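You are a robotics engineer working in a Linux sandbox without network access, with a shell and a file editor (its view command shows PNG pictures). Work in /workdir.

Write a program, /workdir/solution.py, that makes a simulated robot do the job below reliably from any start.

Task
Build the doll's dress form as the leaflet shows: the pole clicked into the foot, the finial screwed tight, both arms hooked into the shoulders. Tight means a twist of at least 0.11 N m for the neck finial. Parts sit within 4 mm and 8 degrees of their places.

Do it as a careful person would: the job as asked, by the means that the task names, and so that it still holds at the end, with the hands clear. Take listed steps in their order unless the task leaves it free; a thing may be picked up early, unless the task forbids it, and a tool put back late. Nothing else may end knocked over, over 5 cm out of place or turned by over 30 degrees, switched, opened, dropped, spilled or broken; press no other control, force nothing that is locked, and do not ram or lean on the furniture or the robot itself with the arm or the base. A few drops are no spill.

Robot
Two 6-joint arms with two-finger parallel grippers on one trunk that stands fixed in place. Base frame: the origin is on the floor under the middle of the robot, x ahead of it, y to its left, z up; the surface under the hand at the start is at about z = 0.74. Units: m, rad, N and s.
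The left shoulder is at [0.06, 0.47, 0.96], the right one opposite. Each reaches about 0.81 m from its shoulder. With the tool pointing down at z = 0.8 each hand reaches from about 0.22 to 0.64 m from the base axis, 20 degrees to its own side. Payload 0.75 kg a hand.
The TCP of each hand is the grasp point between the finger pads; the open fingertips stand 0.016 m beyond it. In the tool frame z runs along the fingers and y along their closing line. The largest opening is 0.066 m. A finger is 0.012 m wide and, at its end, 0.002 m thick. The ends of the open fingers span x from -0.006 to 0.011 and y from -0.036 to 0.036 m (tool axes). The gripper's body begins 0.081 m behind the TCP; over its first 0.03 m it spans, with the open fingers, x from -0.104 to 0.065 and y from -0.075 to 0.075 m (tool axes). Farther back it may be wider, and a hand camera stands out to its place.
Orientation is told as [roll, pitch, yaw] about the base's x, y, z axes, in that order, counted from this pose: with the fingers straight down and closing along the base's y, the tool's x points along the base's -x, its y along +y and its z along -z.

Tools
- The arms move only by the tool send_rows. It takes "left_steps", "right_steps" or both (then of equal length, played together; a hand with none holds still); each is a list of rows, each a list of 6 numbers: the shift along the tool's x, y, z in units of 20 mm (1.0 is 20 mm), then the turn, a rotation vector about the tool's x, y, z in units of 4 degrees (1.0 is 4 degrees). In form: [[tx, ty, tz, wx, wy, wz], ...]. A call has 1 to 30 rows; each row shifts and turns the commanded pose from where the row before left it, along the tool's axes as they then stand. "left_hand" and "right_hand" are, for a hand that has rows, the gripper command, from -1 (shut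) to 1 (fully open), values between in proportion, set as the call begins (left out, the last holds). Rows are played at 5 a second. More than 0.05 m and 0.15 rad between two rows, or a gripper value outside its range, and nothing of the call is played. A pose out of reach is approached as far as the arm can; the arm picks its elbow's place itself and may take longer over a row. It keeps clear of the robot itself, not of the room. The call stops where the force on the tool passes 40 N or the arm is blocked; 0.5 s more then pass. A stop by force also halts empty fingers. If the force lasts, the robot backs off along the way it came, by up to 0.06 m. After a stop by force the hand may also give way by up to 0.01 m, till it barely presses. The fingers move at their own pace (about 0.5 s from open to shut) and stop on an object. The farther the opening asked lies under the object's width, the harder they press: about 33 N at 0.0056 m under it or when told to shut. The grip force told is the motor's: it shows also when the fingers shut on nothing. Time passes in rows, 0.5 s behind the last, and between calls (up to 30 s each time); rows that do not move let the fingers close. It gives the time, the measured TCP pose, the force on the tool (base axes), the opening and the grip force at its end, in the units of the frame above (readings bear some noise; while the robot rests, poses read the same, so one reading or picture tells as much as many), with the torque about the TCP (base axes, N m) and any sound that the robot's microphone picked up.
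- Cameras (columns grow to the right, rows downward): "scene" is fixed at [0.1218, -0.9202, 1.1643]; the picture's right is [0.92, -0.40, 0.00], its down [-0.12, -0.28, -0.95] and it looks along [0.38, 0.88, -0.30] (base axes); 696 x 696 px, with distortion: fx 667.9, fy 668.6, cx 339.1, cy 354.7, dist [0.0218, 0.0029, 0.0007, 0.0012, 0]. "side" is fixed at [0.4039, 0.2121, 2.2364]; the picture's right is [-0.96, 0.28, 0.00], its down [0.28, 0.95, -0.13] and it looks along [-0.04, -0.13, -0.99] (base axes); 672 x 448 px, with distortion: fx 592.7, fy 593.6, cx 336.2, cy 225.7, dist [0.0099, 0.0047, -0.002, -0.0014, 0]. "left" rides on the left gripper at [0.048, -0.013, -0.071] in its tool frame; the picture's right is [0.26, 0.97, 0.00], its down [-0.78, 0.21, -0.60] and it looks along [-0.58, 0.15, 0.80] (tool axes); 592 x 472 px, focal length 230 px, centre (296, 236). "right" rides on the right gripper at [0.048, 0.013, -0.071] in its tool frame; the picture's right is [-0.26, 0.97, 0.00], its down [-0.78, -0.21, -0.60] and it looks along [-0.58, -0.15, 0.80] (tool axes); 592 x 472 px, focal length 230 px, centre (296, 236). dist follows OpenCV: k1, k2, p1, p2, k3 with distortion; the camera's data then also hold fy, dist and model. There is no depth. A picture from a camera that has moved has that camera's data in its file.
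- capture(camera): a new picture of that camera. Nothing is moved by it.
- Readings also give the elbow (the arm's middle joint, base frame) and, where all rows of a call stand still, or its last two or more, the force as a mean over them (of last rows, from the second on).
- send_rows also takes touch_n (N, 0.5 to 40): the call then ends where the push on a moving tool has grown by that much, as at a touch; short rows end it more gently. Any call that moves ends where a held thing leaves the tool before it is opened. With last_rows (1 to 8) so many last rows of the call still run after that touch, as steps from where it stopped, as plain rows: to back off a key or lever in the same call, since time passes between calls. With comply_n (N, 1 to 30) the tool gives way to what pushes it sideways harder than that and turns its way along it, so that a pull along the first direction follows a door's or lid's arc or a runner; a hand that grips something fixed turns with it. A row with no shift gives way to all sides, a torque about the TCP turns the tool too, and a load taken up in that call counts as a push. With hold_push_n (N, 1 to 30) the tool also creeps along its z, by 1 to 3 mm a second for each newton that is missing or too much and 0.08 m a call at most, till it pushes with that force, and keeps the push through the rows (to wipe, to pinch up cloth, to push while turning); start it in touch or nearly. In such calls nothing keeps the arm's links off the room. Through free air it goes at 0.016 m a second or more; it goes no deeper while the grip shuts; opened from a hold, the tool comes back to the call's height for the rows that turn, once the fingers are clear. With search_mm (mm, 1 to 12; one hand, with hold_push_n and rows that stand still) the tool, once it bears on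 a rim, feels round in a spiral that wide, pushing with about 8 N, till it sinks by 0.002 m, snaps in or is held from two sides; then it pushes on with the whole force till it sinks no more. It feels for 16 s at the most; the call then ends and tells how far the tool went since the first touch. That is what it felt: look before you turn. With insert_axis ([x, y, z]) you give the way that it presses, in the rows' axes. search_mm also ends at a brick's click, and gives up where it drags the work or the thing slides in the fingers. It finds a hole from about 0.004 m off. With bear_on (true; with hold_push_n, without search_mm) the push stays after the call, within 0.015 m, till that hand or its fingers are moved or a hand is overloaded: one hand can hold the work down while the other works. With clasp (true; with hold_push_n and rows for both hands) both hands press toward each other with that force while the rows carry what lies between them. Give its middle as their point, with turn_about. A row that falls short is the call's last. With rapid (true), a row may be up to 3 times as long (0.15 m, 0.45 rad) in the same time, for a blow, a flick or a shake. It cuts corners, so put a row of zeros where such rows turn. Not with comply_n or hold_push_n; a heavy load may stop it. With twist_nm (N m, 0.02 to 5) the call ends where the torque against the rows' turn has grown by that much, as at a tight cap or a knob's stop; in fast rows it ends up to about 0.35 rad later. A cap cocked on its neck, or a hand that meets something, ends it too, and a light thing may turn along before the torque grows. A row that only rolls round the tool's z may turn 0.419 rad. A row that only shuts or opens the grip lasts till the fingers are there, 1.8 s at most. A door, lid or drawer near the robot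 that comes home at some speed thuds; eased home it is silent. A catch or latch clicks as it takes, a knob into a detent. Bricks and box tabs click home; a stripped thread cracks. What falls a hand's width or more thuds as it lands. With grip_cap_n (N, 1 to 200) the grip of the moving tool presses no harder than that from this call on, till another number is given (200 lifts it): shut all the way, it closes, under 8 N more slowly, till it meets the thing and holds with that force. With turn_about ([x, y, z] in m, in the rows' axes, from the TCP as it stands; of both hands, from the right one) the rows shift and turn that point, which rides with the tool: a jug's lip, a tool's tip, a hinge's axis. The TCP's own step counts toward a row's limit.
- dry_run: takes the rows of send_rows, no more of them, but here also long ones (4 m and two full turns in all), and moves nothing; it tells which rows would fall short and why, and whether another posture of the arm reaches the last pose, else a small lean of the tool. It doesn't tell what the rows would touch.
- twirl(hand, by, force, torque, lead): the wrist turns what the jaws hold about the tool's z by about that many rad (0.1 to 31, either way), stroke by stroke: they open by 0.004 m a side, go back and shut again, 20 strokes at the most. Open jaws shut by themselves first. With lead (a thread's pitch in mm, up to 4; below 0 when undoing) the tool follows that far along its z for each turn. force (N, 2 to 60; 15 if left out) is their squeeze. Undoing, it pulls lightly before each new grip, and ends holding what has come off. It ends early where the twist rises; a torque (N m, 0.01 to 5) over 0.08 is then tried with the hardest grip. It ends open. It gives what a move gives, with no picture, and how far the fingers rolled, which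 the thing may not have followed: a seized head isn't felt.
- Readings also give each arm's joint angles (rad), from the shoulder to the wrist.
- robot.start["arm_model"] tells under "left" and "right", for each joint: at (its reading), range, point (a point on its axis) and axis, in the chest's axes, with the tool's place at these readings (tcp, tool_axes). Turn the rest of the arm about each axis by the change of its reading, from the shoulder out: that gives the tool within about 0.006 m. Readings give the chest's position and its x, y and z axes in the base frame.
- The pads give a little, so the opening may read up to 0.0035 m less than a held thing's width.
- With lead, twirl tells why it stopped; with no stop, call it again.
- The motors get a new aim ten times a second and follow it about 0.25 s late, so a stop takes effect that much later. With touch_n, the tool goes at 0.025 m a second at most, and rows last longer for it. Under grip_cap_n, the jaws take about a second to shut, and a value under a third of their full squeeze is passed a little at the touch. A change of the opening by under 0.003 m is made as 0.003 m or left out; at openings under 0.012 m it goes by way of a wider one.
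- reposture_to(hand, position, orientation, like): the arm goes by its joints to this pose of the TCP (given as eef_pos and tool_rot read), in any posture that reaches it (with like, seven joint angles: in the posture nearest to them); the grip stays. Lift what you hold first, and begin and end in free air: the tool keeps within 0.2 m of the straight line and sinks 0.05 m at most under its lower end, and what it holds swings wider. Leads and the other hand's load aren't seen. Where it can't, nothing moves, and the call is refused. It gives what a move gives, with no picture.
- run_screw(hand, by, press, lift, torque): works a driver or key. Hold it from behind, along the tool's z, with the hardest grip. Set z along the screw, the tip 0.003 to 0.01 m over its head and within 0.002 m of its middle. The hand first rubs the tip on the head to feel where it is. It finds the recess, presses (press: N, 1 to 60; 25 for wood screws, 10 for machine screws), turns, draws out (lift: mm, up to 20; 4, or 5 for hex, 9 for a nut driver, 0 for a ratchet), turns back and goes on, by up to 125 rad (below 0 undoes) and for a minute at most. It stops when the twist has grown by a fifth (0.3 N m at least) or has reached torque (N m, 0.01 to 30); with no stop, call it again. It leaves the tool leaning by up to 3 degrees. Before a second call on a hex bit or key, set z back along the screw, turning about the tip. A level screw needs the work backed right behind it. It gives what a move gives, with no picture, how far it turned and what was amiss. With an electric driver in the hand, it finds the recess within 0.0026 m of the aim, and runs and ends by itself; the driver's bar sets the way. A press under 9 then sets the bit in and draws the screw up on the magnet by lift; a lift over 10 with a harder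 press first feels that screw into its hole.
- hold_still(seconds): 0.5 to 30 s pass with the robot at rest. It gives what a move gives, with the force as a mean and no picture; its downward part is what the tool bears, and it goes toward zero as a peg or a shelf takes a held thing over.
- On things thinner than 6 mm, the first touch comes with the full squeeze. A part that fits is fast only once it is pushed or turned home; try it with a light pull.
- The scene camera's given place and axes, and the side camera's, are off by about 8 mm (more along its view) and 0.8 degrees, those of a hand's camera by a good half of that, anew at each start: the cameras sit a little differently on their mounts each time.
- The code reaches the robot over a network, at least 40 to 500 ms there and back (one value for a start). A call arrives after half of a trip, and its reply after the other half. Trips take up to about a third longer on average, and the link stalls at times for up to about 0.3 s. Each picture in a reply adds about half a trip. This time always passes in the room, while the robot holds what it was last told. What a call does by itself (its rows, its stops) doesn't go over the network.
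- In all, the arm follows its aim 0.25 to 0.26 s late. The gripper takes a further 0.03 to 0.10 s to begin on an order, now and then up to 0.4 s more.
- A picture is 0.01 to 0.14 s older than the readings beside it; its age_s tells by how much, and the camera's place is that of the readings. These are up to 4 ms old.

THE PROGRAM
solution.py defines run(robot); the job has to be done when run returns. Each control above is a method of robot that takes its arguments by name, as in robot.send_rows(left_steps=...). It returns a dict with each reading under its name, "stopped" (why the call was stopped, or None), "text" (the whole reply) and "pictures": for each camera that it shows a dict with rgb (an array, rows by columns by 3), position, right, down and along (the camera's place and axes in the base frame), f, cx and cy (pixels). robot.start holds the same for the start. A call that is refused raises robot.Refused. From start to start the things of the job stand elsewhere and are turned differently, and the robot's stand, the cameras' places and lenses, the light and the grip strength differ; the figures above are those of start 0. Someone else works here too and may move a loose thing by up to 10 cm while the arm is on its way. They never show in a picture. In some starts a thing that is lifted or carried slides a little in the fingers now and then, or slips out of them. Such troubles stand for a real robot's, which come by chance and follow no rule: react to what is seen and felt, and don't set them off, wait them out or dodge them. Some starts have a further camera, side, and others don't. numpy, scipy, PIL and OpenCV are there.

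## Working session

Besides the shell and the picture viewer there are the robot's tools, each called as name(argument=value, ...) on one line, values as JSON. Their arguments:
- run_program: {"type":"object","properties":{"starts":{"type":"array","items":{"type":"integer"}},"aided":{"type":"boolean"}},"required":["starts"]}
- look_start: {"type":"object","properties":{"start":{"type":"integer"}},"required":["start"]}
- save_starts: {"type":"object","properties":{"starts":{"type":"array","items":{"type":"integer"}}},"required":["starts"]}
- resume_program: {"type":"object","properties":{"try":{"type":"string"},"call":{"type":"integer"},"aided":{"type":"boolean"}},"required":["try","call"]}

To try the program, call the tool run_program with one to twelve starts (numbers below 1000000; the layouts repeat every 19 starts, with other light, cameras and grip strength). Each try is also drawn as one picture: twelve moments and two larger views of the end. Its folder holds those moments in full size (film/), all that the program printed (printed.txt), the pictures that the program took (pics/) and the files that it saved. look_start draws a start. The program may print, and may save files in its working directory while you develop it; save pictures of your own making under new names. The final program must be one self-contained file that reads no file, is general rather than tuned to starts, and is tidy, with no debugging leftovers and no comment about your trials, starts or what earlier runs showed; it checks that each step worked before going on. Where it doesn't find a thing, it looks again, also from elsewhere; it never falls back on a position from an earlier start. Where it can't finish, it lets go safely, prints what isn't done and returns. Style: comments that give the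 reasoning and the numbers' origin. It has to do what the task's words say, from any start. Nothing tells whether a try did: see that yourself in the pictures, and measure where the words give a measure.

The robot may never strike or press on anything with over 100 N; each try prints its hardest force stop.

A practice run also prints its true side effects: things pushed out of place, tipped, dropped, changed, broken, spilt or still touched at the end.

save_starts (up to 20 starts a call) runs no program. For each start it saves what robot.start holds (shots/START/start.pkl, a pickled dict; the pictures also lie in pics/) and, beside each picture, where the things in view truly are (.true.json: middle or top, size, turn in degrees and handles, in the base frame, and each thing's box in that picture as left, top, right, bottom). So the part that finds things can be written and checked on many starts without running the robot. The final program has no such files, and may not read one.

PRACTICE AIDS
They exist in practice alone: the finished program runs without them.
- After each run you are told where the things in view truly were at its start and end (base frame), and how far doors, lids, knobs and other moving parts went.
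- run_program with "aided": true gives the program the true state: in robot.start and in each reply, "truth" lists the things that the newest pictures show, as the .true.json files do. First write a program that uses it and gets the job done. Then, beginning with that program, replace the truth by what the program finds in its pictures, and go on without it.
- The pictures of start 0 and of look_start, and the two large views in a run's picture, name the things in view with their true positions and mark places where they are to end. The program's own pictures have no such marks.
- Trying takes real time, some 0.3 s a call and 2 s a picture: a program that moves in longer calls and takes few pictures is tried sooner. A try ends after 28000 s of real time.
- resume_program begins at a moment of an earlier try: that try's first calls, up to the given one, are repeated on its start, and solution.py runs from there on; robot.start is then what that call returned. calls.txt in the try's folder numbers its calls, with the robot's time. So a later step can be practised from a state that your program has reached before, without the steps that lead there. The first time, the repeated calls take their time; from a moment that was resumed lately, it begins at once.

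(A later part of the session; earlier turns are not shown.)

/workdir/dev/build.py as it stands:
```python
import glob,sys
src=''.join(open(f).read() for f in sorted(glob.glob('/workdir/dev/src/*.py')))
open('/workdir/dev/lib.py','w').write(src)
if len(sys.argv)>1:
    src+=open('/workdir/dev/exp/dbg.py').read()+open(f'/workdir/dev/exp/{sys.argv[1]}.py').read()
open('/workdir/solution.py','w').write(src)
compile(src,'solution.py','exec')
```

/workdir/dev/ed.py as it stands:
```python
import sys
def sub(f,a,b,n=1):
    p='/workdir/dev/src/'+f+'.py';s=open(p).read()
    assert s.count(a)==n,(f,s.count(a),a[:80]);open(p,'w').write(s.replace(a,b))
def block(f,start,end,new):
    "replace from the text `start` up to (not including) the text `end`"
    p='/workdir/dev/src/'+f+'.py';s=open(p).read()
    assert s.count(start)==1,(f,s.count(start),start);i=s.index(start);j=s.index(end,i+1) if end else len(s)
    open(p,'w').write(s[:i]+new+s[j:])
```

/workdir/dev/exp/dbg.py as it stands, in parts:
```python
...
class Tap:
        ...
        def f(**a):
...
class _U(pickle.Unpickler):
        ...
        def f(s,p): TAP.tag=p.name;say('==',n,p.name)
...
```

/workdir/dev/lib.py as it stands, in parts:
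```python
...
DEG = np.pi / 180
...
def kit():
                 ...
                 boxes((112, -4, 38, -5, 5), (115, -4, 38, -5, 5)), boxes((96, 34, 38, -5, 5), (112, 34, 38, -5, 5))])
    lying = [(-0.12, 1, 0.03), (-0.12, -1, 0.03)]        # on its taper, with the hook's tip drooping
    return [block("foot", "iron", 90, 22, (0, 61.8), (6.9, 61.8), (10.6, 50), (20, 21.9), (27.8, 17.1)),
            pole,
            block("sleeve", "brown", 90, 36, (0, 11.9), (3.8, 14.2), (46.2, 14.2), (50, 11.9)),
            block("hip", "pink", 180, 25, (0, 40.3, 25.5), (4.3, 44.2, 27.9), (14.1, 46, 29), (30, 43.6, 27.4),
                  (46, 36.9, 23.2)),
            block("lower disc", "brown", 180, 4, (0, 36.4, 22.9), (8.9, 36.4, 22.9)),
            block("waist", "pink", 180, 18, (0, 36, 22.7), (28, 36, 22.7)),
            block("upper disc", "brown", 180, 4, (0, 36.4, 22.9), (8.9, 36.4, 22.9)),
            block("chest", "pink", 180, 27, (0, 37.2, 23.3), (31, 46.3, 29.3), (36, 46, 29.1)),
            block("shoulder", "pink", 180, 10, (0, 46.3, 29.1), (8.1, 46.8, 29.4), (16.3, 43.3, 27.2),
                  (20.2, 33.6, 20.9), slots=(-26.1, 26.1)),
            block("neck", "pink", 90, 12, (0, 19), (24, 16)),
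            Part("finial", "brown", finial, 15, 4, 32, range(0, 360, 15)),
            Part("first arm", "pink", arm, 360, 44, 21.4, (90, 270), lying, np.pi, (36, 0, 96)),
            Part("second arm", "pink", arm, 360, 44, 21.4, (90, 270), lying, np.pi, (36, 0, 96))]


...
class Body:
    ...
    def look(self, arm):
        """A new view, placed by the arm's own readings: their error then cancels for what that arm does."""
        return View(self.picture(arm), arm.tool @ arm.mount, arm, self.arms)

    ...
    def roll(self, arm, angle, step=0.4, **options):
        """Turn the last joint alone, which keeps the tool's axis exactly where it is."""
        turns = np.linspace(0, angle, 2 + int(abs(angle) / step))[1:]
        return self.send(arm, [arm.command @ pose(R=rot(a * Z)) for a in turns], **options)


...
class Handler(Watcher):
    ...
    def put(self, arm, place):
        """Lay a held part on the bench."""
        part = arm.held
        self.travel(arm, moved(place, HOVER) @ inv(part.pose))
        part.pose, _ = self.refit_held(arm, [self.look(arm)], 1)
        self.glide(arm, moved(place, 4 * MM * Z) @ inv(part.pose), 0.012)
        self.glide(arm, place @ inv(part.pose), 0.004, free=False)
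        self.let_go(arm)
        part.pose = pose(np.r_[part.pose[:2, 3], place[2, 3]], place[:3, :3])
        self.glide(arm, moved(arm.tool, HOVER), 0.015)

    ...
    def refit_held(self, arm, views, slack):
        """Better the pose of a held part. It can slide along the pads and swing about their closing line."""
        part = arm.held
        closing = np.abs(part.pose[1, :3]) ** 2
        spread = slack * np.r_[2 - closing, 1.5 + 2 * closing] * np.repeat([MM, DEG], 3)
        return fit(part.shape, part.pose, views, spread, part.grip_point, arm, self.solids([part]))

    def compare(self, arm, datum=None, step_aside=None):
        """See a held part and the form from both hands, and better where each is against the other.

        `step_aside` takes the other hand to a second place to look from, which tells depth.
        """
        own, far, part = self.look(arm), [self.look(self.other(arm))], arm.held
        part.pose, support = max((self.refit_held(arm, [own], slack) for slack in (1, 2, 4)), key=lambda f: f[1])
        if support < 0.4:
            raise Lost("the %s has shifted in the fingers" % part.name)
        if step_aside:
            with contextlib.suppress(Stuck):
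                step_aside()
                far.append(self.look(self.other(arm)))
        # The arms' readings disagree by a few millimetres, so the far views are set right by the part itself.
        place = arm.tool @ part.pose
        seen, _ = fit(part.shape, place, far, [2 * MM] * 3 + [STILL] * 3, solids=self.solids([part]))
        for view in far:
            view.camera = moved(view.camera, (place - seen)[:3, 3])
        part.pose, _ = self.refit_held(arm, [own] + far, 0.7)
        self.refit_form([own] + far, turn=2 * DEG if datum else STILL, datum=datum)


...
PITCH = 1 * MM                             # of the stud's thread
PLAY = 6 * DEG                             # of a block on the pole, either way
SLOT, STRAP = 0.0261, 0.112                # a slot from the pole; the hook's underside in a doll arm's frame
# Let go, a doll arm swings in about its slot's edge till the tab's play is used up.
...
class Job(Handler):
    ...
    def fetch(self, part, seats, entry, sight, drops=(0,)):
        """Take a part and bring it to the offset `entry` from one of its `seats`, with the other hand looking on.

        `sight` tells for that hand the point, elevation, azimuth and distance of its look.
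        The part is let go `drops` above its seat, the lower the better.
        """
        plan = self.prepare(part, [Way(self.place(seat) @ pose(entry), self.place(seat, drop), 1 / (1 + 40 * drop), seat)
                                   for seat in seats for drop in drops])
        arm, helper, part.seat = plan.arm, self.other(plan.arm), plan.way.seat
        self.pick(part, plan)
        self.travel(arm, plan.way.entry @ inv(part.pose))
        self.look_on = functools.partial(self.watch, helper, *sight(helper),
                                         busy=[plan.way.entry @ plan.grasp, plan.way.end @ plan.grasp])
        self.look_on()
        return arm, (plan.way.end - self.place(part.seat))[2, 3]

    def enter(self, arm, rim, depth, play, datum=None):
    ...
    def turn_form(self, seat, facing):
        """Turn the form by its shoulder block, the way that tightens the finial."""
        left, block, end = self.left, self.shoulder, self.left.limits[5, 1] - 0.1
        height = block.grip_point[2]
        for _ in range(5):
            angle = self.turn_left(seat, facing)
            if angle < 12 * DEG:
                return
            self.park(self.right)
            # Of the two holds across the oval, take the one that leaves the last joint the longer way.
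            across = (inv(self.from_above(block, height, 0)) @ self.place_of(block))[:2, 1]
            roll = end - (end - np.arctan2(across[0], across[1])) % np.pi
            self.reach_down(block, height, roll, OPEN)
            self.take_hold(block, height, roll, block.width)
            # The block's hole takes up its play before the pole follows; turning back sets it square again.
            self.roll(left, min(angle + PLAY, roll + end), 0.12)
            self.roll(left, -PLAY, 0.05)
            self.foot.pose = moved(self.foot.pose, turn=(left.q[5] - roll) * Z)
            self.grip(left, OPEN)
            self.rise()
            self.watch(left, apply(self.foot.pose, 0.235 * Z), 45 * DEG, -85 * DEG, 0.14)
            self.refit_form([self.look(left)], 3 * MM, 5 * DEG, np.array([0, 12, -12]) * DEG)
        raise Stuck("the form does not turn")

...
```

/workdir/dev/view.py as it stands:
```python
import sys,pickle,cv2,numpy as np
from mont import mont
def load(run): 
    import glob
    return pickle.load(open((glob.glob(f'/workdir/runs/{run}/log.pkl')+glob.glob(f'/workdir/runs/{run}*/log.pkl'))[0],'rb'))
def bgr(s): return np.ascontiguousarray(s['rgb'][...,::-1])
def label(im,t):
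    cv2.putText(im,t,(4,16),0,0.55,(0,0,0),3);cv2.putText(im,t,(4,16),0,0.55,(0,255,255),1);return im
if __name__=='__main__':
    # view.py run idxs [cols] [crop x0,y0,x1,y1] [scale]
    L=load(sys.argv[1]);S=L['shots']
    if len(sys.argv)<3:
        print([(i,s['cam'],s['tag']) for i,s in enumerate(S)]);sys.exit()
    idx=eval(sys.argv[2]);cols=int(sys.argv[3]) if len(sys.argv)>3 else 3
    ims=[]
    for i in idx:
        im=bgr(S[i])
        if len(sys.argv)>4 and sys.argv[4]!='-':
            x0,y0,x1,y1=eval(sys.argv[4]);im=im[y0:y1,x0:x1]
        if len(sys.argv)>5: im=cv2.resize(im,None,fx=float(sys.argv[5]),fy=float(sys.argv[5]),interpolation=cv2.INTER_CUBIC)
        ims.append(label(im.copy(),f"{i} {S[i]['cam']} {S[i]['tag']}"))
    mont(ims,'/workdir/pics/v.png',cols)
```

```bash
cd /workdir/dev; cat > /tmp/e2.py <<'EOF'
from ed import *
sub('j_hand','''        part.pose, _ = self.refit_held(arm, [self.look(arm)], 1)
''','''        self.check_hold(arm, self.look(arm))
''')
sub('j_hand','''    def compare(self''','''    def check_hold(self, arm, view):
        """See how far a part has slid in the fingers. False if it doesn't show there."""
        T, support = max((self.refit_held(arm, [view], slack) for slack in (1, 2, 4)), key=lambda f: f[1])
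        if support > 0.4:
            arm.held.pose = T
        return support > 0.4

    def compare(self''')
sub('j_hand','''        part.pose, support = max((self.refit_held(arm, [own], slack) for slack in (1, 2, 4)), key=lambda f: f[1])
        if support < 0.4:
''','''        if not self.check_hold(arm, own):
''')
sub('k_job','''        self.look_on()
''','''        self.look_on()
        self.check_hold(arm, self.look(arm))             # while there is still room under it
''')
sub('e_parts','block("waist", "pink", 180, 18,','block("waist", "pink", 180, 14,')
sub('e_parts','block("chest", "pink", 180, 27,','block("chest", "pink", 180, 23,')
sub('k_job','''PLAY = 6 * DEG                             # of a block on the pole, either way
''','''WIND_UP = 6 * DEG                          # of the soft wrist under the foot's friction on the mat
''')
sub('k_job','''            # The block's hole takes up its play before the pole follows; turning back sets it square again.
            self.roll(left, min(angle + PLAY, roll + end), 0.12)
            self.roll(left, -PLAY, 0.05)
''','''            self.roll(left, min(angle + WIND_UP, roll + end), 0.12)
            self.roll(left, -WIND_UP, 0.05)
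''')
EOF
PYTHONPATH=. python3 /tmp/e2.py; python3 build.py full; (python3 -u fake.py 0 1 2 3 4 5 6 7 8 > /tmp/f1.txt & python3 -u fake.py 9 10 11 12 13 14 15 16 17 18 > /tmp/f2.txt; wait); cat /tmp/f1.txt /tmp/f2.txt | cut -c1-330
```

```text
start 0 calls 444 sim 884 cpu 41 left [] foot [340.  70.]
r.18/80/180>90 r.37/60/80>90 PUT l.14/55/110>-90 l.10/30/-90>-90d36 l.25/45/-90>-90d12 l.41/35/-115>-90 l.48/10/-90>-90 l.47/5/-90>-90 r.41/35/90>90 r.40/45/75>105 r.21/75/-153>90 r.22/75/-153>90
start 1 calls 431 sim 876 cpu 10 left [] foot [340.  50.]
r.29/70/180>-0 r.23/55/75>90 l.09/55/-90>-90 l.12/35/-142>-90d36 l.40/50/-90>-90 l.12/0/0>0d12 l.47/20/-90>-90 l.40/5/28>-90 r.38/35/-33>15 r.46/40/-15>15 r.20/80/-141>90 r.23/80/-141>90
start 2 calls 447 sim 912 cpu 15 left [] foot [340.  50.]
r.22/75/180>-0 r.26/60/42>120 l.21/55/-90>-90 PUT l.17/35/-104>-90d36 l.28/45/-90>-90d12 l.38/35/-121>-90 l.34/25/-90>-90 l.41/10/-90>-90 r.32/30/41>60 r.40/35/-15>15 r.19/85/-116>90 r.23/80/-141>90
start 3 calls 445 sim 904 cpu 16 left [] foot [340.  50.]
r.29/70/180>-0 r.37/60/75>90 PUT l.17/55/62>-90 l.11/35/-91>-90d36 l.40/50/-89>-90 l.09/35/-44>-90 l.48/15/-89>-90 l.46/5/-89>-90 r.44/40/73>105 r.46/40/-15>15 r.20/80/-141>90 r.23/80/-141>90
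start 4 calls 433 sim 879 cpu 10 left [] foot [340.  50.]
r.29/70/180>-0 r.11/55/65>75 l.09/55/-90>-90 l.14/35/-107>-90d36 l.40/50/-90>-90 l.42/35/-80>-90 l.47/20/-90>-90 l.47/5/-90>-90 r.43/30/90>90 r.46/40/-15>15 r.20/80/-141>90 r.23/80/-141>90
start 5 calls 443 sim 883 cpu 17 left [] foot [340.  50.]
r.29/70/180>-0 r.22/60/-13>-0 l.08/55/-90>-90 l.11/35/-145>-90d36 l.40/50/-90>-90 PUT l.16/0/0>0d12 l.47/20/-90>-90 l.47/5/-90>-90 r.43/35/61>105 r.46/40/-15>15 r.20/80/-141>90 r.23/80/-141>90
start 6 calls 455 sim 922 cpu 17 left [] foot [340.  50.]
r.29/70/180>-0 r.30/60/101>90 PUT l.21/55/-32>-90 PUT l.19/45/-141>-90d24 l.40/50/-90>-90 l.11/0/0>0d12 l.47/20/-90>-90 l.47/5/-90>-90 r.43/30/90>90 r.46/40/-15>15 r.21/80/-141>90 r.23/80/-141>90
start 7 calls 455 sim 911 cpu 56 left [] foot [340.  50.]
r.34/65/180>-0 r.26/60/73>90 PUT l.22/55/-86>-90 PUT l.11/30/-169>-90d36 l.24/45/-90>-90d12 l.16/0/0>0d12 l.47/15/-90>-90 l.46/10/-90>-90 r.20/20/10>60 r.45/40/-15>15 r.23/80/-141>90 r.24/80/-141>90
start 8 calls 443 sim 892 cpu 9 left [] foot [340.  70.]
r.12/80/180>90 r.20/60/56>120 PUT l.29/55/-100>-90 l.10/35/-90>-90d36 l.36/50/-90>-90 l.10/0/0>0d12 l.47/10/-90>-90 l.46/5/-90>-90 r.29/35/-16>90 r.38/30/75>75 r.22/75/-153>90 r.22/80/-141>90
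start 9 calls 429 sim 861 cpu 12 left [] foot [340.  50.]
r.22/75/180>-0 r.26/60/42>120 l.21/55/-90>-90 l.21/50/-115>-90d12 l.29/50/-90>-90 l.39/35/-115>-90 l.34/25/-90>-90 l.41/10/-90>-90 r.40/25/75>75 r.40/35/-15>15 r.19/85/-116>90 r.23/80/-141>90
start 10 calls 458 sim 926 cpu 67 left [] foot [340.  70.]
r.17/80/180>90 r.31/60/107>90 PUT l.27/55/-27>-90 PUT l.10/35/98>-90d36 l.21/35/-90>-90d24 l.17/0/0>0d12 l.47/10/-90>-90 l.46/5/-90>-90 r.36/30/-5>60 r.42/35/90>90 r.22/75/-153>90 r.23/75/-153>90
start 11 calls 442 sim 895 cpu 13 left [] foot [340.  70.]
r.12/80/180>90 r.24/60/47>105 PUT l.15/55/-5>-90 l.09/35/-107>-90d36 l.36/50/-90>-90 l.08/0/0>0d12 l.47/10/-90>-90 l.46/5/-90>-90 r.35/35/-6>30 r.38/30/75>75 r.22/75/-153>90 r.22/80/-141>90
start 12 calls 444 sim 899 cpu 16 left [] foot [340.  50.]
r.29/70/180>-0 r.34/60/-63>30 PUT l.21/55/-32>-90 l.13/35/-138>-90d36 l.27/45/-90>-90d12 l.41/35/-90>-90 l.47/20/-90>-90 l.47/5/-90>-90 r.41/25/-18>45 r.46/40/-15>15 r.20/80/-141>90 r.23/80/-141>90
start 13 calls 429 sim 856 cpu 11 left [] foot [360.  70.]
r.02/85/180>90 r.33/60/45>90 l.31/55/-90>-90 l.25/50/-98>-90d12 l.39/50/-90>-90 l.40/35/-91>-90 l.23/25/-90>-90 l.28/5/-93>-90 r.32/30/43>45 r.30/30/30>60 r.18/80/-141>90 r.18/85/-116>90
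start 14 calls 428 sim 859 cpu 11 left [] foot [340.  50.]
r.29/70/180>-0 r.38/60/-50>30 l.06/55/-88>-90 l.13/50/-122>-90d12 l.27/45/-88>-90d12 l.40/35/-135>-90 l.48/15/-88>-90 l.46/10/-88>-90 r.36/30/-30>60 r.46/40/-15>15 r.20/80/-141>90 r.23/80/-141>90
start 15 calls 441 sim 888 cpu 9 left [] foot [360.  50.]
r.13/80/180>-0 r.29/60/60>90 l.34/55/-90>-90 PUT l.15/35/-145>-90d36 l.37/50/-90>-90 l.16/10/21>-90d12 l.18/35/-90>-90 l.26/15/-90>-90 r.33/30/60>60 r.34/25/30>60 r.18/90/-76>90 r.20/80/-141>90
start 16 calls 444 sim 898 cpu 14 left [] foot [340.  50.]
r.29/70/180>-0 r.27/55/67>90 l.09/55/-90>-90 PUT l.19/45/-141>-90d24 l.40/50/-90>-90 l.19/35/-36>-90 l.47/20/-90>-90 l.47/5/-90>-90 r.43/30/90>90 r.46/40/-15>15 r.20/80/-141>90 r.23/80/-141>90
start 17 calls 444 sim 892 cpu 31 left [] foot [340.  50.]
r.29/70/180>-0 r.38/60/-44>30 l.08/55/-90>-90 PUT l.13/35/-150>-90d36 l.27/45/-90>-90d12 l.41/35/-90>-90 l.47/20/-90>-90 l.47/5/-90>-90 r.44/40/-62>15 r.46/40/-15>15 r.20/80/-141>90 r.23/80/-141>90
start 18 calls 444 sim 886 cpu 30 left [] foot [340.  70.]
r.18/80/180>90 r.15/55/47>120 PUT l.14/55/110>-90 l.10/30/-90>-90d36 l.39/50/-90>-90 l.30/35/-129>-90 l.48/10/-90>-90 l.47/5/-90>-90 r.40/30/-20>60 r.40/45/75>105 r.21/75/-153>90 r.22/75/-153>90
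```

run_program(starts=[18,19,20,21,22,24,26,29], aided=true)

```text
start 18: the program ran to its end; ended at 1111 s after 622 calls; force stops 0; side effects: none; picture: runs/034_start18/film.png
truly, at the start (base frame, m): dress form foot middle [0.43, 0.06, 0.754], turned -90.0 degrees; pole sleeve middle [0.588, -0.205, 0.765], turned -163.0 degrees; hip block middle [0.3, 0.245, 0.768], turned -90.0 degrees; waist disc middle [0.3, 0.38, 0.749], turned -90.0 degrees; waist block middle [0.4, 0.245, 0.759], turned -90.0 degrees; waist disc middle [0.376, 0.409, 0.749], turned 51.0 degrees; chest block middle [0.5, 0.245, 0.763], turned -90.0 degrees; shoulder block middle [0.5, 0.38, 0.755], turned -90.0 degrees; neck block middle [0.52, -0.228, 0.757], turned 10.0 degrees; padded arm middle [0.365, -0.173, 0.753], turned -90.0 degrees; padded arm middle [0.365, -0.258, 0.753], turned -90.0 degrees; square pole middle [0.402, -0.09, 0.762], turned -90.0 degrees; neck finial middle [0.5, -0.15, 0.761], turned -90.0 degrees; form block tray middle [0.4, 0.31, 0.746], turned -90.0 degrees; form fittings tray middle [0.4, -0.19, 0.748], turned -90.0 degrees
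truly, at the end (base frame, m): dress form foot middle [0.344, 0.082, 0.754], turned 5.0 degrees; pole sleeve middle [0.343, 0.081, 0.797], turned 2.0 degrees; hip block middle [0.343, 0.082, 0.844], turned 2.0 degrees; waist disc middle [0.343, 0.081, 0.872], turned 2.0 degrees; waist block middle [0.344, 0.082, 0.89], turned 0.0 degrees; waist disc middle [0.343, 0.082, 0.909], turned -180.0 degrees; chest block middle [0.343, 0.082, 0.931], turned 0.0 degrees; shoulder block middle [0.343, 0.082, 0.959], turned 4.0 degrees; neck block middle [0.344, 0.082, 0.981], turned -178.0 degrees; padded arm middle [0.299, 0.078, 0.914], turned -176.0 degrees; padded arm middle [0.388, 0.085, 0.914], turned 4.0 degrees; square pole middle [0.343, 0.082, 0.878], turned 96.0 degrees; neck finial middle [0.343, 0.082, 1.009], turned -94.0 degrees; form block tray middle [0.401, 0.31, 0.746], turned -90.0 degrees; form fittings tray middle [0.4, -0.19, 0.748], turned -90.0 degrees; bobbin case middle [0.35, -0.57, 0.747], turned -90.0 degrees
left: 0 []

start 19: the program ran to its end; ended at 924 s after 517 calls; force stops 0; side effects: none; picture: runs/034_start19/film.png
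truly, at the start (base frame, m): dress form foot middle [0.43, 0.06, 0.754], turned -90.0 degrees; pole sleeve middle [0.524, -0.291, 0.77], turned 80.0 degrees; hip block middle [0.3, 0.245, 0.768], turned -90.0 degrees; waist disc middle [0.3, 0.38, 0.749], turned -90.0 degrees; waist block middle [0.4, 0.245, 0.759], turned -90.0 degrees; waist disc middle [0.421, 0.375, 0.749], turned -115.0 degrees; chest block middle [0.5, 0.245, 0.763], turned -90.0 degrees; shoulder block middle [0.5, 0.38, 0.755], turned -90.0 degrees; neck block middle [0.5, -0.21, 0.757], turned -90.0 degrees; padded arm middle [0.365, -0.173, 0.753], turned -90.0 degrees; padded arm middle [0.365, -0.258, 0.753], turned -90.0 degrees; square pole middle [0.402, -0.09, 0.762], turned -90.0 degrees; neck finial middle [0.5, -0.15, 0.761], turned -90.0 degrees; form fittings tray middle [0.4, -0.19, 0.748], turned -90.0 degrees; form block tray middle [0.4, 0.31, 0.746], turned -90.0 degrees
truly, at the end (base frame, m): dress form foot middle [0.343, 0.07, 0.754], turned 1.0 degrees; pole sleeve middle [0.342, 0.071, 0.797], turned -178.0 degrees; hip block middle [0.343, 0.07, 0.845], turned -3.0 degrees; waist disc middle [0.343, 0.07, 0.872], turned 1.0 degrees; waist block middle [0.343, 0.07, 0.891], turned -2.0 degrees; waist disc middle [0.343, 0.07, 0.909], turned -4.0 degrees; chest block middle [0.343, 0.07, 0.931], turned -4.0 degrees; shoulder block middle [0.343, 0.07, 0.959], turned -2.0 degrees; neck block middle [0.343, 0.07, 0.981], turned -3.0 degrees; padded arm middle [0.298, 0.071, 0.914], turned 178.0 degrees; padded arm middle [0.388, 0.069, 0.914], turned -2.0 degrees; square pole middle [0.343, 0.07, 0.878], turned 91.0 degrees; neck finial middle [0.343, 0.07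, 1.009], turned -66.0 degrees; form block tray middle [0.4, 0.31, 0.746], turned -90.0 degrees; form fittings tray middle [0.4, -0.19, 0.748], turned -90.0 degrees; bobbin case middle [0.35, -0.57, 0.747], turned -90.0 degrees
left: 0 []

start 20: the program ran to its end; ended at 1072 s after 551 calls; force stops 0; side effects: none; picture: runs/034_start20/film.png
truly, at the start (base frame, m): dress form foot middle [0.43, 0.01, 0.754], turned -90.0 degrees; pole sleeve middle [0.582, -0.277, 0.765], turned -15.0 degrees; hip block middle [0.3, 0.195, 0.768], turned -90.0 degrees; waist disc middle [0.341, 0.337, 0.749], turned 38.0 degrees; waist block middle [0.4, 0.195, 0.759], turned -90.0 degrees; waist disc middle [0.404, 0.433, 0.744], turned -176.0 degrees; chest block middle [0.5, 0.195, 0.763], turned -90.0 degrees; shoulder block middle [0.498, 0.309, 0.755], turned 28.0 degrees; neck block middle [0.493, -0.279, 0.757], turned 42.0 degrees; padded arm middle [0.365, -0.223, 0.753], turned -90.0 degrees; padded arm middle [0.365, -0.308, 0.753], turned -90.0 degrees; square pole middle [0.402, -0.14, 0.762], turned -90.0 degrees; neck finial middle [0.5, -0.2, 0.761], turned -90.0 degrees; form block tray middle [0.4, 0.26, 0.746], turned -90.0 degrees; form fittings tray middle [0.4, -0.24, 0.748], turned -90.0 degrees
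truly, at the end (base frame, m): dress form foot middle [0.35, 0.054, 0.754], turned 6.0 degrees; pole sleeve middle [0.35, 0.055, 0.797], turned 97.0 degrees; hip block middle [0.35, 0.055, 0.845], turned 1.0 degrees; waist disc middle [0.35, 0.054, 0.872], turned -179.0 degrees; waist block middle [0.35, 0.054, 0.891], turned 1.0 degrees; waist disc middle [0.35, 0.055, 0.909], turned -177.0 degrees; chest block middle [0.35, 0.054, 0.931], turned 1.0 degrees; shoulder block middle [0.35, 0.055, 0.959], turned 1.0 degrees; neck block middle [0.35, 0.054, 0.981], turned 91.0 degrees; padded arm middle [0.394, 0.056, 0.914], turned 1.0 degrees; padded arm middle [0.305, 0.053, 0.914], turned -179.0 degrees; square pole middle [0.35, 0.054, 0.878], turned 6.0 degrees; neck finial middle [0.35, 0.054, 1.009], turned -15.0 degrees; form block tray middle [0.4, 0.26, 0.746], turned -90.0 degrees; form fittings tray middle [0.4, -0.24, 0.748], turned -90.0 degrees; bobbin case middle [0.35, -0.62, 0.747], turned -90.0 degrees
left: 0 []

start 21: the program ran to its end; ended at 1089 s after 534 calls; force stops 0; side effects: none; picture: runs/034_start21/film.png
truly, at the start (base frame, m): dress form foot middle [0.48, 0.01, 0.754], turned -90.0 degrees; pole sleeve middle [0.631, -0.392, 0.765], turned 12.0 degrees; hip block middle [0.35, 0.195, 0.768], turned -90.0 degrees; waist disc middle [0.36, 0.336, 0.749], turned 158.0 degrees; waist block middle [0.45, 0.195, 0.759], turned -90.0 degrees; waist disc middle [0.461, 0.327, 0.749], turned 59.0 degrees; chest block middle [0.55, 0.195, 0.763], turned -90.0 degrees; shoulder block middle [0.55, 0.33, 0.755], turned -90.0 degrees; neck block middle [0.643, -0.331, 0.752], turned -19.0 degrees; padded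 arm middle [0.415, -0.223, 0.753], turned -90.0 degrees; padded arm middle [0.415, -0.308, 0.753], turned -90.0 degrees; square pole middle [0.452, -0.14, 0.762], turned -90.0 degrees; neck finial middle [0.55, -0.2, 0.761], turned -90.0 degrees; form fittings tray middle [0.45, -0.24, 0.748], turned -90.0 degrees; form block tray middle [0.45, 0.26, 0.746], turned -90.0 degrees; leaflet middle [0.78, -0.252, 0.873], turned -90.0 degrees
truly, at the end (base frame, m): dress form foot middle [0.346, 0.055, 0.754], turned 4.0 degrees; pole sleeve middle [0.346, 0.055, 0.797], turned -177.0 degrees; hip block middle [0.346, 0.055, 0.845], turned 3.0 degrees; waist disc middle [0.346, 0.055, 0.872], turned 3.0 degrees; waist block middle [0.345, 0.055, 0.891], turned 3.0 degrees; waist disc middle [0.346, 0.055, 0.909], turned 180.0 degrees; chest block middle [0.346, 0.055, 0.931], turned 0.0 degrees; shoulder block middle [0.345, 0.055, 0.959], turned 0.0 degrees; neck block middle [0.346, 0.055, 0.981], turned 90.0 degrees; padded arm middle [0.39, 0.055, 0.914], turned 0.0 degrees; padded arm middle [0.301, 0.055, 0.914], turned 180.0 degrees; square pole middle [0.346, 0.055, 0.878], turned 4.0 degrees; neck finial middle [0.346, 0.055, 1.009], turned -50.0 degrees; form fittings tray middle [0.453, -0.261, 0.748], turned -88.0 degrees; form block tray middle [0.45, 0.26, 0.746], turned -90.0 degrees; bobbin case middle [0.4, -0.62, 0.747], turned -90.0 degrees
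Trouble: the hip has moved.
left: 0 []

start 22: the program ran to its end; ended at 1202 s after 533 calls; force stops 0; side effects: none; picture: runs/034_start22/film.png
truly, at the start (base frame, m): dress form foot middle [0.43, 0.01, 0.754], turned -90.0 degrees; pole sleeve middle [0.494, -0.347, 0.77], turned -105.0 degrees; hip block middle [0.298, 0.216, 0.768], turned -89.0 degrees; waist disc middle [0.299, 0.328, 0.749], turned 89.0 degrees; waist block middle [0.398, 0.217, 0.759], turned -89.0 degrees; waist disc middle [0.401, 0.377, 0.749], turned 136.0 degrees; chest block middle [0.498, 0.219, 0.763], turned -89.0 degrees; shoulder block middle [0.496, 0.354, 0.755], turned -89.0 degrees; neck block middle [0.514, -0.423, 0.752], turned -122.0 degrees; padded arm middle [0.365, -0.223, 0.753], turned -90.0 degrees; padded arm middle [0.365, -0.308, 0.753], turned -90.0 degrees; square pole middle [0.402, -0.14, 0.762], turned -90.0 degrees; neck finial middle [0.5, -0.2, 0.761], turned -90.0 degrees; form fittings tray middle [0.4, -0.24, 0.748], turned -90.0 degrees; form block tray middle [0.397, 0.282, 0.746], turned -89.0 degrees; leaflet middle [0.693, -0.299, 0.873], turned -90.0 degrees
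truly, at the end (base frame, m): dress form foot middle [0.343, 0.072, 0.754], turned 2.0 degrees; pole sleeve middle [0.343, 0.072, 0.797], turned 0.0 degrees; hip block middle [0.343, 0.072, 0.844], turned -1.0 degrees; waist disc middle [0.344, 0.072, 0.872], turned -180.0 degrees; waist block middle [0.343, 0.072, 0.89], turned -1.0 degrees; waist disc middle [0.344, 0.072, 0.909], turned 180.0 degrees; chest block middle [0.344, 0.072, 0.931], turned -1.0 degrees; shoulder block middle [0.343, 0.072, 0.959], turned -1.0 degrees; neck block middle [0.343, 0.072, 0.981], turned -1.0 degrees; padded arm middle [0.388, 0.072, 0.914], turned -1.0 degrees; padded arm middle [0.299, 0.073, 0.914], turned 179.0 degrees; square pole middle [0.343, 0.072, 0.878], turned 3.0 degrees; neck finial middle [0.343, 0.072, 1.009], turned 136.0 degrees; form block tray middle [0.396, 0.282, 0.746], turned -89.0 degrees; form fittings tray middle [0.4, -0.24, 0.748], turned -90.0 degrees; leaflet middle [0.693, -0.299, 0.873], turned -90.0 degrees
left: 0 []

start 24: the program ran to its end; ended at 490 s after 258 calls; force stops 3, the hardest at 50 N; side effects: df tray a is still touched; picture: runs/034_start24/film.png
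truly, at the start (base frame, m): dress form foot middle [0.43, 0.01, 0.754], turned -90.0 degrees; pole sleeve middle [0.583, -0.356, 0.765], turned -13.0 degrees; hip block middle [0.3, 0.195, 0.768], turned -90.0 degrees; waist disc middle [0.335, 0.425, 0.744], turned -166.0 degrees; waist block middle [0.4, 0.195, 0.759], turned -90.0 degrees; waist disc middle [0.326, 0.327, 0.749], turned -145.0 degrees; chest block middle [0.5, 0.195, 0.763], turned -90.0 degrees; shoulder block middle [0.5, 0.33, 0.755], turned -90.0 degrees; neck block middle [0.519, -0.464, 0.752], turned 46.0 degrees; padded arm middle [0.365, -0.223, 0.753], turned -90.0 degrees; padded arm middle [0.365, -0.308, 0.753], turned -90.0 degrees; square pole middle [0.402, -0.14, 0.762], turned -90.0 degrees; neck finial middle [0.5, -0.2, 0.761], turned -90.0 degrees; form fittings tray middle [0.4, -0.24, 0.748], turned -90.0 degrees; form block tray middle [0.4, 0.26, 0.746], turned -90.0 degrees
truly, at the end (base frame, m): dress form foot middle [0.344, 0.055, 0.754], turned -89.0 degrees; pole sleeve middle [0.345, 0.055, 0.797], turned 1.0 degrees; hip block middle [0.344, 0.054, 0.845], turned -89.0 degrees; waist disc middle [0.335, 0.425, 0.744], turned -166.0 degrees; waist block middle [0.345, 0.055, 0.891], turned -89.0 degrees; waist disc middle [0.344, 0.055, 0.872], turned -89.0 degrees; chest block middle [0.501, 0.194, 0.763], turned -90.0 degrees; shoulder block middle [0.502, 0.329, 0.755], turned -90.0 degrees; neck block middle [0.519, -0.464, 0.752], turned 46.0 degrees; padded arm middle [0.365, -0.222, 0.753], turned -90.0 degrees; padded arm middle [0.365, -0.307, 0.753], turned -90.0 degrees; square pole middle [0.344, 0.055, 0.878], turned -89.0 degrees; neck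 finial middle [0.5, -0.2, 0.761], turned -90.0 degrees; form block tray middle [0.402, 0.26, 0.746], turned -90.0 degrees; form fittings tray middle [0.4, -0.24, 0.748], turned -90.0 degrees; bobbin case middle [0.35, -0.62, 0.747], turned -90.0 degrees
Trouble: the fingers do not get round the upper disc.
Trouble: the fingers do not get round the upper disc.
Trouble: the fingers do not get round the upper disc.
Trouble: the fingers do not get round the upper disc.
KeyError('enough')
left: 8 ['upper disc']

start 26: the program ran to its end; ended at 593 s after 263 calls; force stops 1, the hardest at 40 N; side effects: df tray a is still touched; picture: runs/034_start26/film.png
truly, at the start (base frame, m): dress form foot middle [0.38, 0.01, 0.754], turned -90.0 degrees; pole sleeve middle [0.494, -0.438, 0.765], turned -107.0 degrees; hip block middle [0.25, 0.195, 0.768], turned -90.0 degrees; waist disc middle [0.268, 0.369, 0.749], turned 3.0 degrees; waist block middle [0.35, 0.195, 0.759], turned -90.0 degrees; waist disc middle [0.324, 0.293, 0.749], turned -4.0 degrees; chest block middle [0.45, 0.195, 0.763], turned -90.0 degrees; shoulder block middle [0.45, 0.33, 0.755], turned -90.0 degrees; neck block middle [0.526, -0.328, 0.752], turned -140.0 degrees; padded arm middle [0.315, -0.223, 0.753], turned -90.0 degrees; padded arm middle [0.315, -0.308, 0.753], turned -90.0 degrees; square pole middle [0.352, -0.14, 0.762], turned -90.0 degrees; neck finial middle [0.45, -0.2, 0.761], turned -90.0 degrees; form fittings tray middle [0.35, -0.24, 0.748], turned -90.0 degrees; form block tray middle [0.35, 0.26, 0.746], turned -90.0 degrees; leaflet middle [0.68, -0.23, 0.873], turned -86.0 degrees
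truly, at the end (base frame, m): dress form foot middle [0.347, 0.056, 0.754], turned -90.0 degrees; pole sleeve middle [0.346, 0.056, 0.797], turned -89.0 degrees; hip block middle [0.347, 0.056, 0.845], turned -90.0 degrees; waist disc middle [0.268, 0.371, 0.749], turned 2.0 degrees; waist block middle [0.347, 0.055, 0.891], turned -90.0 degrees; waist disc middle [0.346, 0.055, 0.872], turned 91.0 degrees; chest block middle [0.449, 0.196, 0.763], turned -90.0 degrees; shoulder block middle [0.45, 0.33, 0.755], turned -90.0 degrees; neck block middle [0.526, -0.328, 0.752], turned -140.0 degrees; padded arm middle [0.315, -0.223, 0.753], turned -90.0 degrees; padded arm middle [0.315, -0.308, 0.753], turned -90.0 degrees; square pole middle [0.347, 0.056, 0.878], turned -90.0 degrees; neck finial middle [0.45, -0.2, 0.761], turned -90.0 degrees; form block tray middle [0.35, 0.261, 0.746], turned -90.0 degrees; form fittings tray middle [0.35, -0.24, 0.748], turned -90.0 degrees; leaflet middle [0.68, -0.23, 0.873], turned -86.0 degrees
Trouble: the left hand was stopped on its way.
Trouble: the fingers do not get round the upper disc.
Trouble: the fingers do not get round the upper disc.
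Trouble: the fingers do not get round the upper disc.
KeyError('enough')
left: 8 ['upper disc']

start 29: the program ran to its end; ended at 1007 s after 548 calls; force stops 1, the hardest at 48 N; side effects: none; picture: runs/034_start29/film.png
truly, at the start (base frame, m): dress form foot middle [0.38, 0.11, 0.754], turned -90.0 degrees; pole sleeve middle [0.47, -0.212, 0.77], turned -73.0 degrees; hip block middle [0.25, 0.295, 0.768], turned -90.0 degrees; waist disc middle [0.25, 0.43, 0.749], turned -90.0 degrees; waist block middle [0.35, 0.295, 0.759], turned -90.0 degrees; waist disc middle [0.367, 0.403, 0.749], turned -163.0 degrees; chest block middle [0.45, 0.295, 0.763], turned -90.0 degrees; shoulder block middle [0.45, 0.43, 0.755], turned -90.0 degrees; neck block middle [0.527, -0.175, 0.752], turned 25.0 degrees; padded arm middle [0.315, -0.123, 0.753], turned -90.0 degrees; padded arm middle [0.315, -0.208, 0.753], turned -90.0 degrees; square pole middle [0.352, -0.04, 0.762], turned -90.0 degrees; neck finial middle [0.45, -0.1, 0.761], turned -90.0 degrees; form block tray middle [0.35, 0.36, 0.746], turned -90.0 degrees; form fittings tray middle [0.35, -0.14, 0.748], turned -90.0 degrees
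truly, at the end (base frame, m): dress form foot middle [0.327, 0.106, 0.754], turned 6.0 degrees; pole sleeve middle [0.327, 0.106, 0.797], turned 5.0 degrees; hip block middle [0.327, 0.107, 0.845], turned 4.0 degrees; waist disc middle [0.327, 0.106, 0.872], turned 2.0 degrees; waist block middle [0.327, 0.106, 0.89], turned 4.0 degrees; waist disc middle [0.327, 0.106, 0.909], turned -177.0 degrees; chest block middle [0.327, 0.106, 0.931], turned 2.0 degrees; shoulder block middle [0.327, 0.106, 0.959], turned 3.0 degrees; neck block middle [0.327, 0.106, 0.981], turned 92.0 degrees; padded arm middle [0.372, 0.109, 0.914], turned 3.0 degrees; padded arm middle [0.283, 0.104, 0.914], turned -177.0 degrees; square pole middle [0.327, 0.106, 0.878], turned 97.0 degrees; neck finial middle [0.327, 0.106, 1.009], turned -101.0 degrees; form block tray middle [0.35, 0.36, 0.746], turned -90.0 degrees; form fittings tray middle [0.35, -0.14, 0.748], turned -90.0 degrees; bobbin case middle [0.3, -0.52, 0.747], turned -90.0 degrees
Trouble: the neck has moved.
left: 0 []
```

```bash
cd /workdir/dev; for s in 24 26; do echo == $s; grep -n -A40 "== thread upper" /workdir/runs/034_start$s/dbg.txt | head -24 | cut -c1-250; done; echo; grep -B6 -A6 STOPPED /workdir/runs/034_start29/dbg.txt | cut -c1-250; cat mv.py tl.py; python3 tl.py 034_start21 0 "form fittings tray"
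```

```text
== 24
56:[173 329] == thread upper disc
57-[173 329] plan left w 0.10 tilt 0 az -129 162 drop 12
58-[184 350] STOPPED stopped in row 5 (left hand): the force on the tool passed its limit at 47 N (the readings are from after the stop); the commanded pose is now the measured one
59-[186 352] free_hands ('the fingers do not get round the upper disc', 'build:1711 thread:1515 fetch:1407 pick:1297')
60-[195 372] seated waist True 0.74 [-0.2  0.2  0.3  5.4  2.8 21.3]
61-[195 372] seated upper disc False 0.18 [ 0.1  0.3  0.6  4.5  5.7 -2.6]
62-[202 386] search upper disc [335.6 423.9 741.8] r[ 0.   0.  13.4] [0.335, 0.425, 0.744] y-166 t0 [0.344, 0.055, 0.872] y-89 t0
63:[202 386] == thread upper disc
64-[202 386] plan left w 0.12 tilt 0 az 142 156 drop 12
65-[207 395] STOPPED stopped in row 5 (left hand): the force on the tool passed its limit at 50 N (the readings are from after the stop); the commanded pose is now the measured one
66-[211 400] free_hands ('the fingers do not get round the upper disc', 'build:1711 thread:1515 fetch:1407 pick:1297')
67-[219 417] seated waist True 0.91 [ 0.4  0.4  0.2  5.1 -3.3 23.7]
68-[219 417] seated upper disc False 0.21 [-0.1 -0.1  0.8 -2.1  4.  -6.8]
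69-[226 432] search upper disc [336.  423.7 741.4] r[ 0.   0.  13.7] [0.335, 0.425, 0.744] y-166 t0 [0.344, 0.055, 0.872] y-89 t0
70:[226 432] == thread upper disc
71-[226 432] plan left w 0.11 tilt 0 az 138 149 drop 12
72-[232 443] free_hands ('the fingers do not get round the upper disc', 'build:1711 thread:1515 fetch:1407 pick:1297')
73-[240 459] seated waist True 0.77 [-0.   0.4  0.3  7.7  0.9  7.3]
74-[240 459] seated upper disc False 0.21 [-0.1  0.3  0.7  5.3  3.8 -6.3]
75-[247 473] search upper disc [335.8 423.9 741.6] r[ 0.   0.  13.9] [0.335, 0.425, 0.744] y-166 t0 [0.344, 0.055, 0.872] y-89 t0
76:[247 473] == thread upper disc
77-[247 473] plan left w 0.11 tilt 0 az 139 148 drop 12
78-[251 481] STOPPED stopped in row 6 (left hand): the force on the tool passed its limit at 42 N (the readings are from after the stop); the commanded pose is now the measured one
79-[258 489] Traceback (most recent call last):
== 26
56:[177 384] == thread upper disc
57-[177 384] plan left w 0.10 tilt 10 az -178 -90 drop 12
58-[184 399] STOPPED stopped in row 3 (left hand): the force on the tool passed its limit at 40 N (the readings are from after the stop); the commanded pose is now the measured one
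59-[186 401] free_hands ('the left hand was stopped on its way', 'build:1711 thread:1515 fetch:1407 pick:1298 trim:957 follow:1754 follow:929')
60-[196 428] seated waist True 0.91 [  0.2  -1.1   0.2  -1.9  -3.6 -16.1]
61-[196 428] seated upper disc False 0.19 [-0.2  0.4 -0.3 -6.5  1.4  1.5]
62-[203 444] search upper disc [266.6 369.1 739.8] r[-0.   0.   2.8] [0.268, 0.369, 0.749] y3 t0 [0.346, 0.055, 0.872] y91 t0
63:[203 444] == thread upper disc
64-[203 444] plan left w 0.08 tilt 10 az -177 -89 drop 12
65-[213 469] free_hands ('the fingers do not get round the upper disc', 'build:1711 thread:1515 fetch:1407 pick:1297')
66-[222 492] seated waist True 0.93 [ -0.   -0.6   0.5  -4.   -1.6 -14.9]
67-[222 492] seated upper disc False 0.17 [-0.1  0.1  0.9  2.9  6.2 -2.2]
68-[229 508] search upper disc [266.5 370.8 740.7] r[0.  0.  2.6] [0.268, 0.37, 0.749] y3 t0 [0.346, 0.055, 0.872] y91 t0
69:[229 508] == thread upper disc
70-[229 508] plan left w 0.07 tilt 10 az -177 -88 drop 12
71-[238 531] free_hands ('the fingers do not get round the upper disc', 'build:1711 thread:1515 fetch:1407 pick:1297')
72-[247 554] seated waist True 0.96 [ 0.2 -0.8  0.3 -2.6 -0.7 -7.3]
73-[247 554] seated upper disc False 0.19 [ 0.2  0.1  0.6 10.   2.6 -8.4]
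74-[254 570] search upper disc [266.9 371.3 740.4] r[0.  0.  2.1] [0.268, 0.371, 0.749] y2 t0 [0.346, 0.055, 0.872] y91 t0
75:[254 570] == thread upper disc
76-[254 570] plan left w 0.06 tilt 10 az -178 -90 drop 12
77-[263 592] Traceback (most recent call last):
78-  File "solution.py", line 1407, in fetch
79-    self.pick(part, plan)

[81 160] trim True [  0.3  -0.2 239.4] r[ 0.3 -0.1 -0.1]
[84 169] leave [ 0.2 -0.9 -0.3] r[-0.1  0.1  0.1] F [-3.5 -5.6  0.9]
[88 172] seated sleeve True 0.83 [ 0.2 -1.4 -0.5 -6.2 -2.1 -2.9]
[88 172] CK thread_sleeve
[88 172] done [0.327, 0.104, 0.797] y-89 t0 | foot [0.327, 0.104, 0.754] y-92 t0 [329.8 103.3 739.7] r[ 0.  -0.  89.1]
[88 172] == thread hip
[97 190] STOPPED stopped in row 3 (left hand): the force on the tool passed its limit at 48 N (the readings are from after the stop); the commanded pose is now the measured one
[110 207] picked gap 55.6 from 66
[110 207] put hip [452.  92. 740.] r[ 0.   0.  78.7]
[117 226] plan left w 0.27 tilt 55 az -101 -91 drop 0
[125 244] picked gap 56.9 from 66
[132 260] compare [  0.5  -0.4 192.9] r[-0.2  0.3  0.3] sup [86. 88. 88. 89. 89. 68.] F [-1.   0.7  0.3]
[135 264] trim True [  0.4  -0.3 189.1] r[ 0.  -0.1  0.2]
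from view import *
np.set_printoptions(precision=1,suppress=True,linewidth=200)
L=load(sys.argv[1]);lo,hi=int(sys.argv[2]),int(sys.argv[3])
for m in L['moves']:
    if lo<=m['n']<=hi: print(m['n'],m['arm'][0],m['rows'],'e',m['e']*1e3,'F',m['force'],{k:v for k,v in m['k'].items() if v is not None},'q',np.array2string(m['q'],precision=2))
# tl.py RUN names... : truth over time
from view import *
L=load(sys.argv[1]);last=None
lo=int(sys.argv[2]);names=sys.argv[3:]
for i,s in enumerate(L['shots']):
    t=s.get('truth')
    if not t or s['n']<lo: continue
    t=t['things'] if isinstance(t,dict) else t
    row=' | '.join('%s %s y%.0f t%.0f'%(x['name'][:8],x['centre'],x['yaw'],x['tilt']) for x in t if any(n in x['name'] for n in names))
    if row!=last: print(i,s['n'],s['cam'],row)
    last=row
0 30 right form fit [0.45, -0.24, 0.748] y-90 t0
5 68 right 
7 81 right form fit [0.45, -0.24, 0.748] y-90 t0
68 331 left 
70 340 left form fit [0.45, -0.24, 0.748] y-90 t0
99 528 left form fit [0.453, -0.261, 0.748] y-88 t0
```

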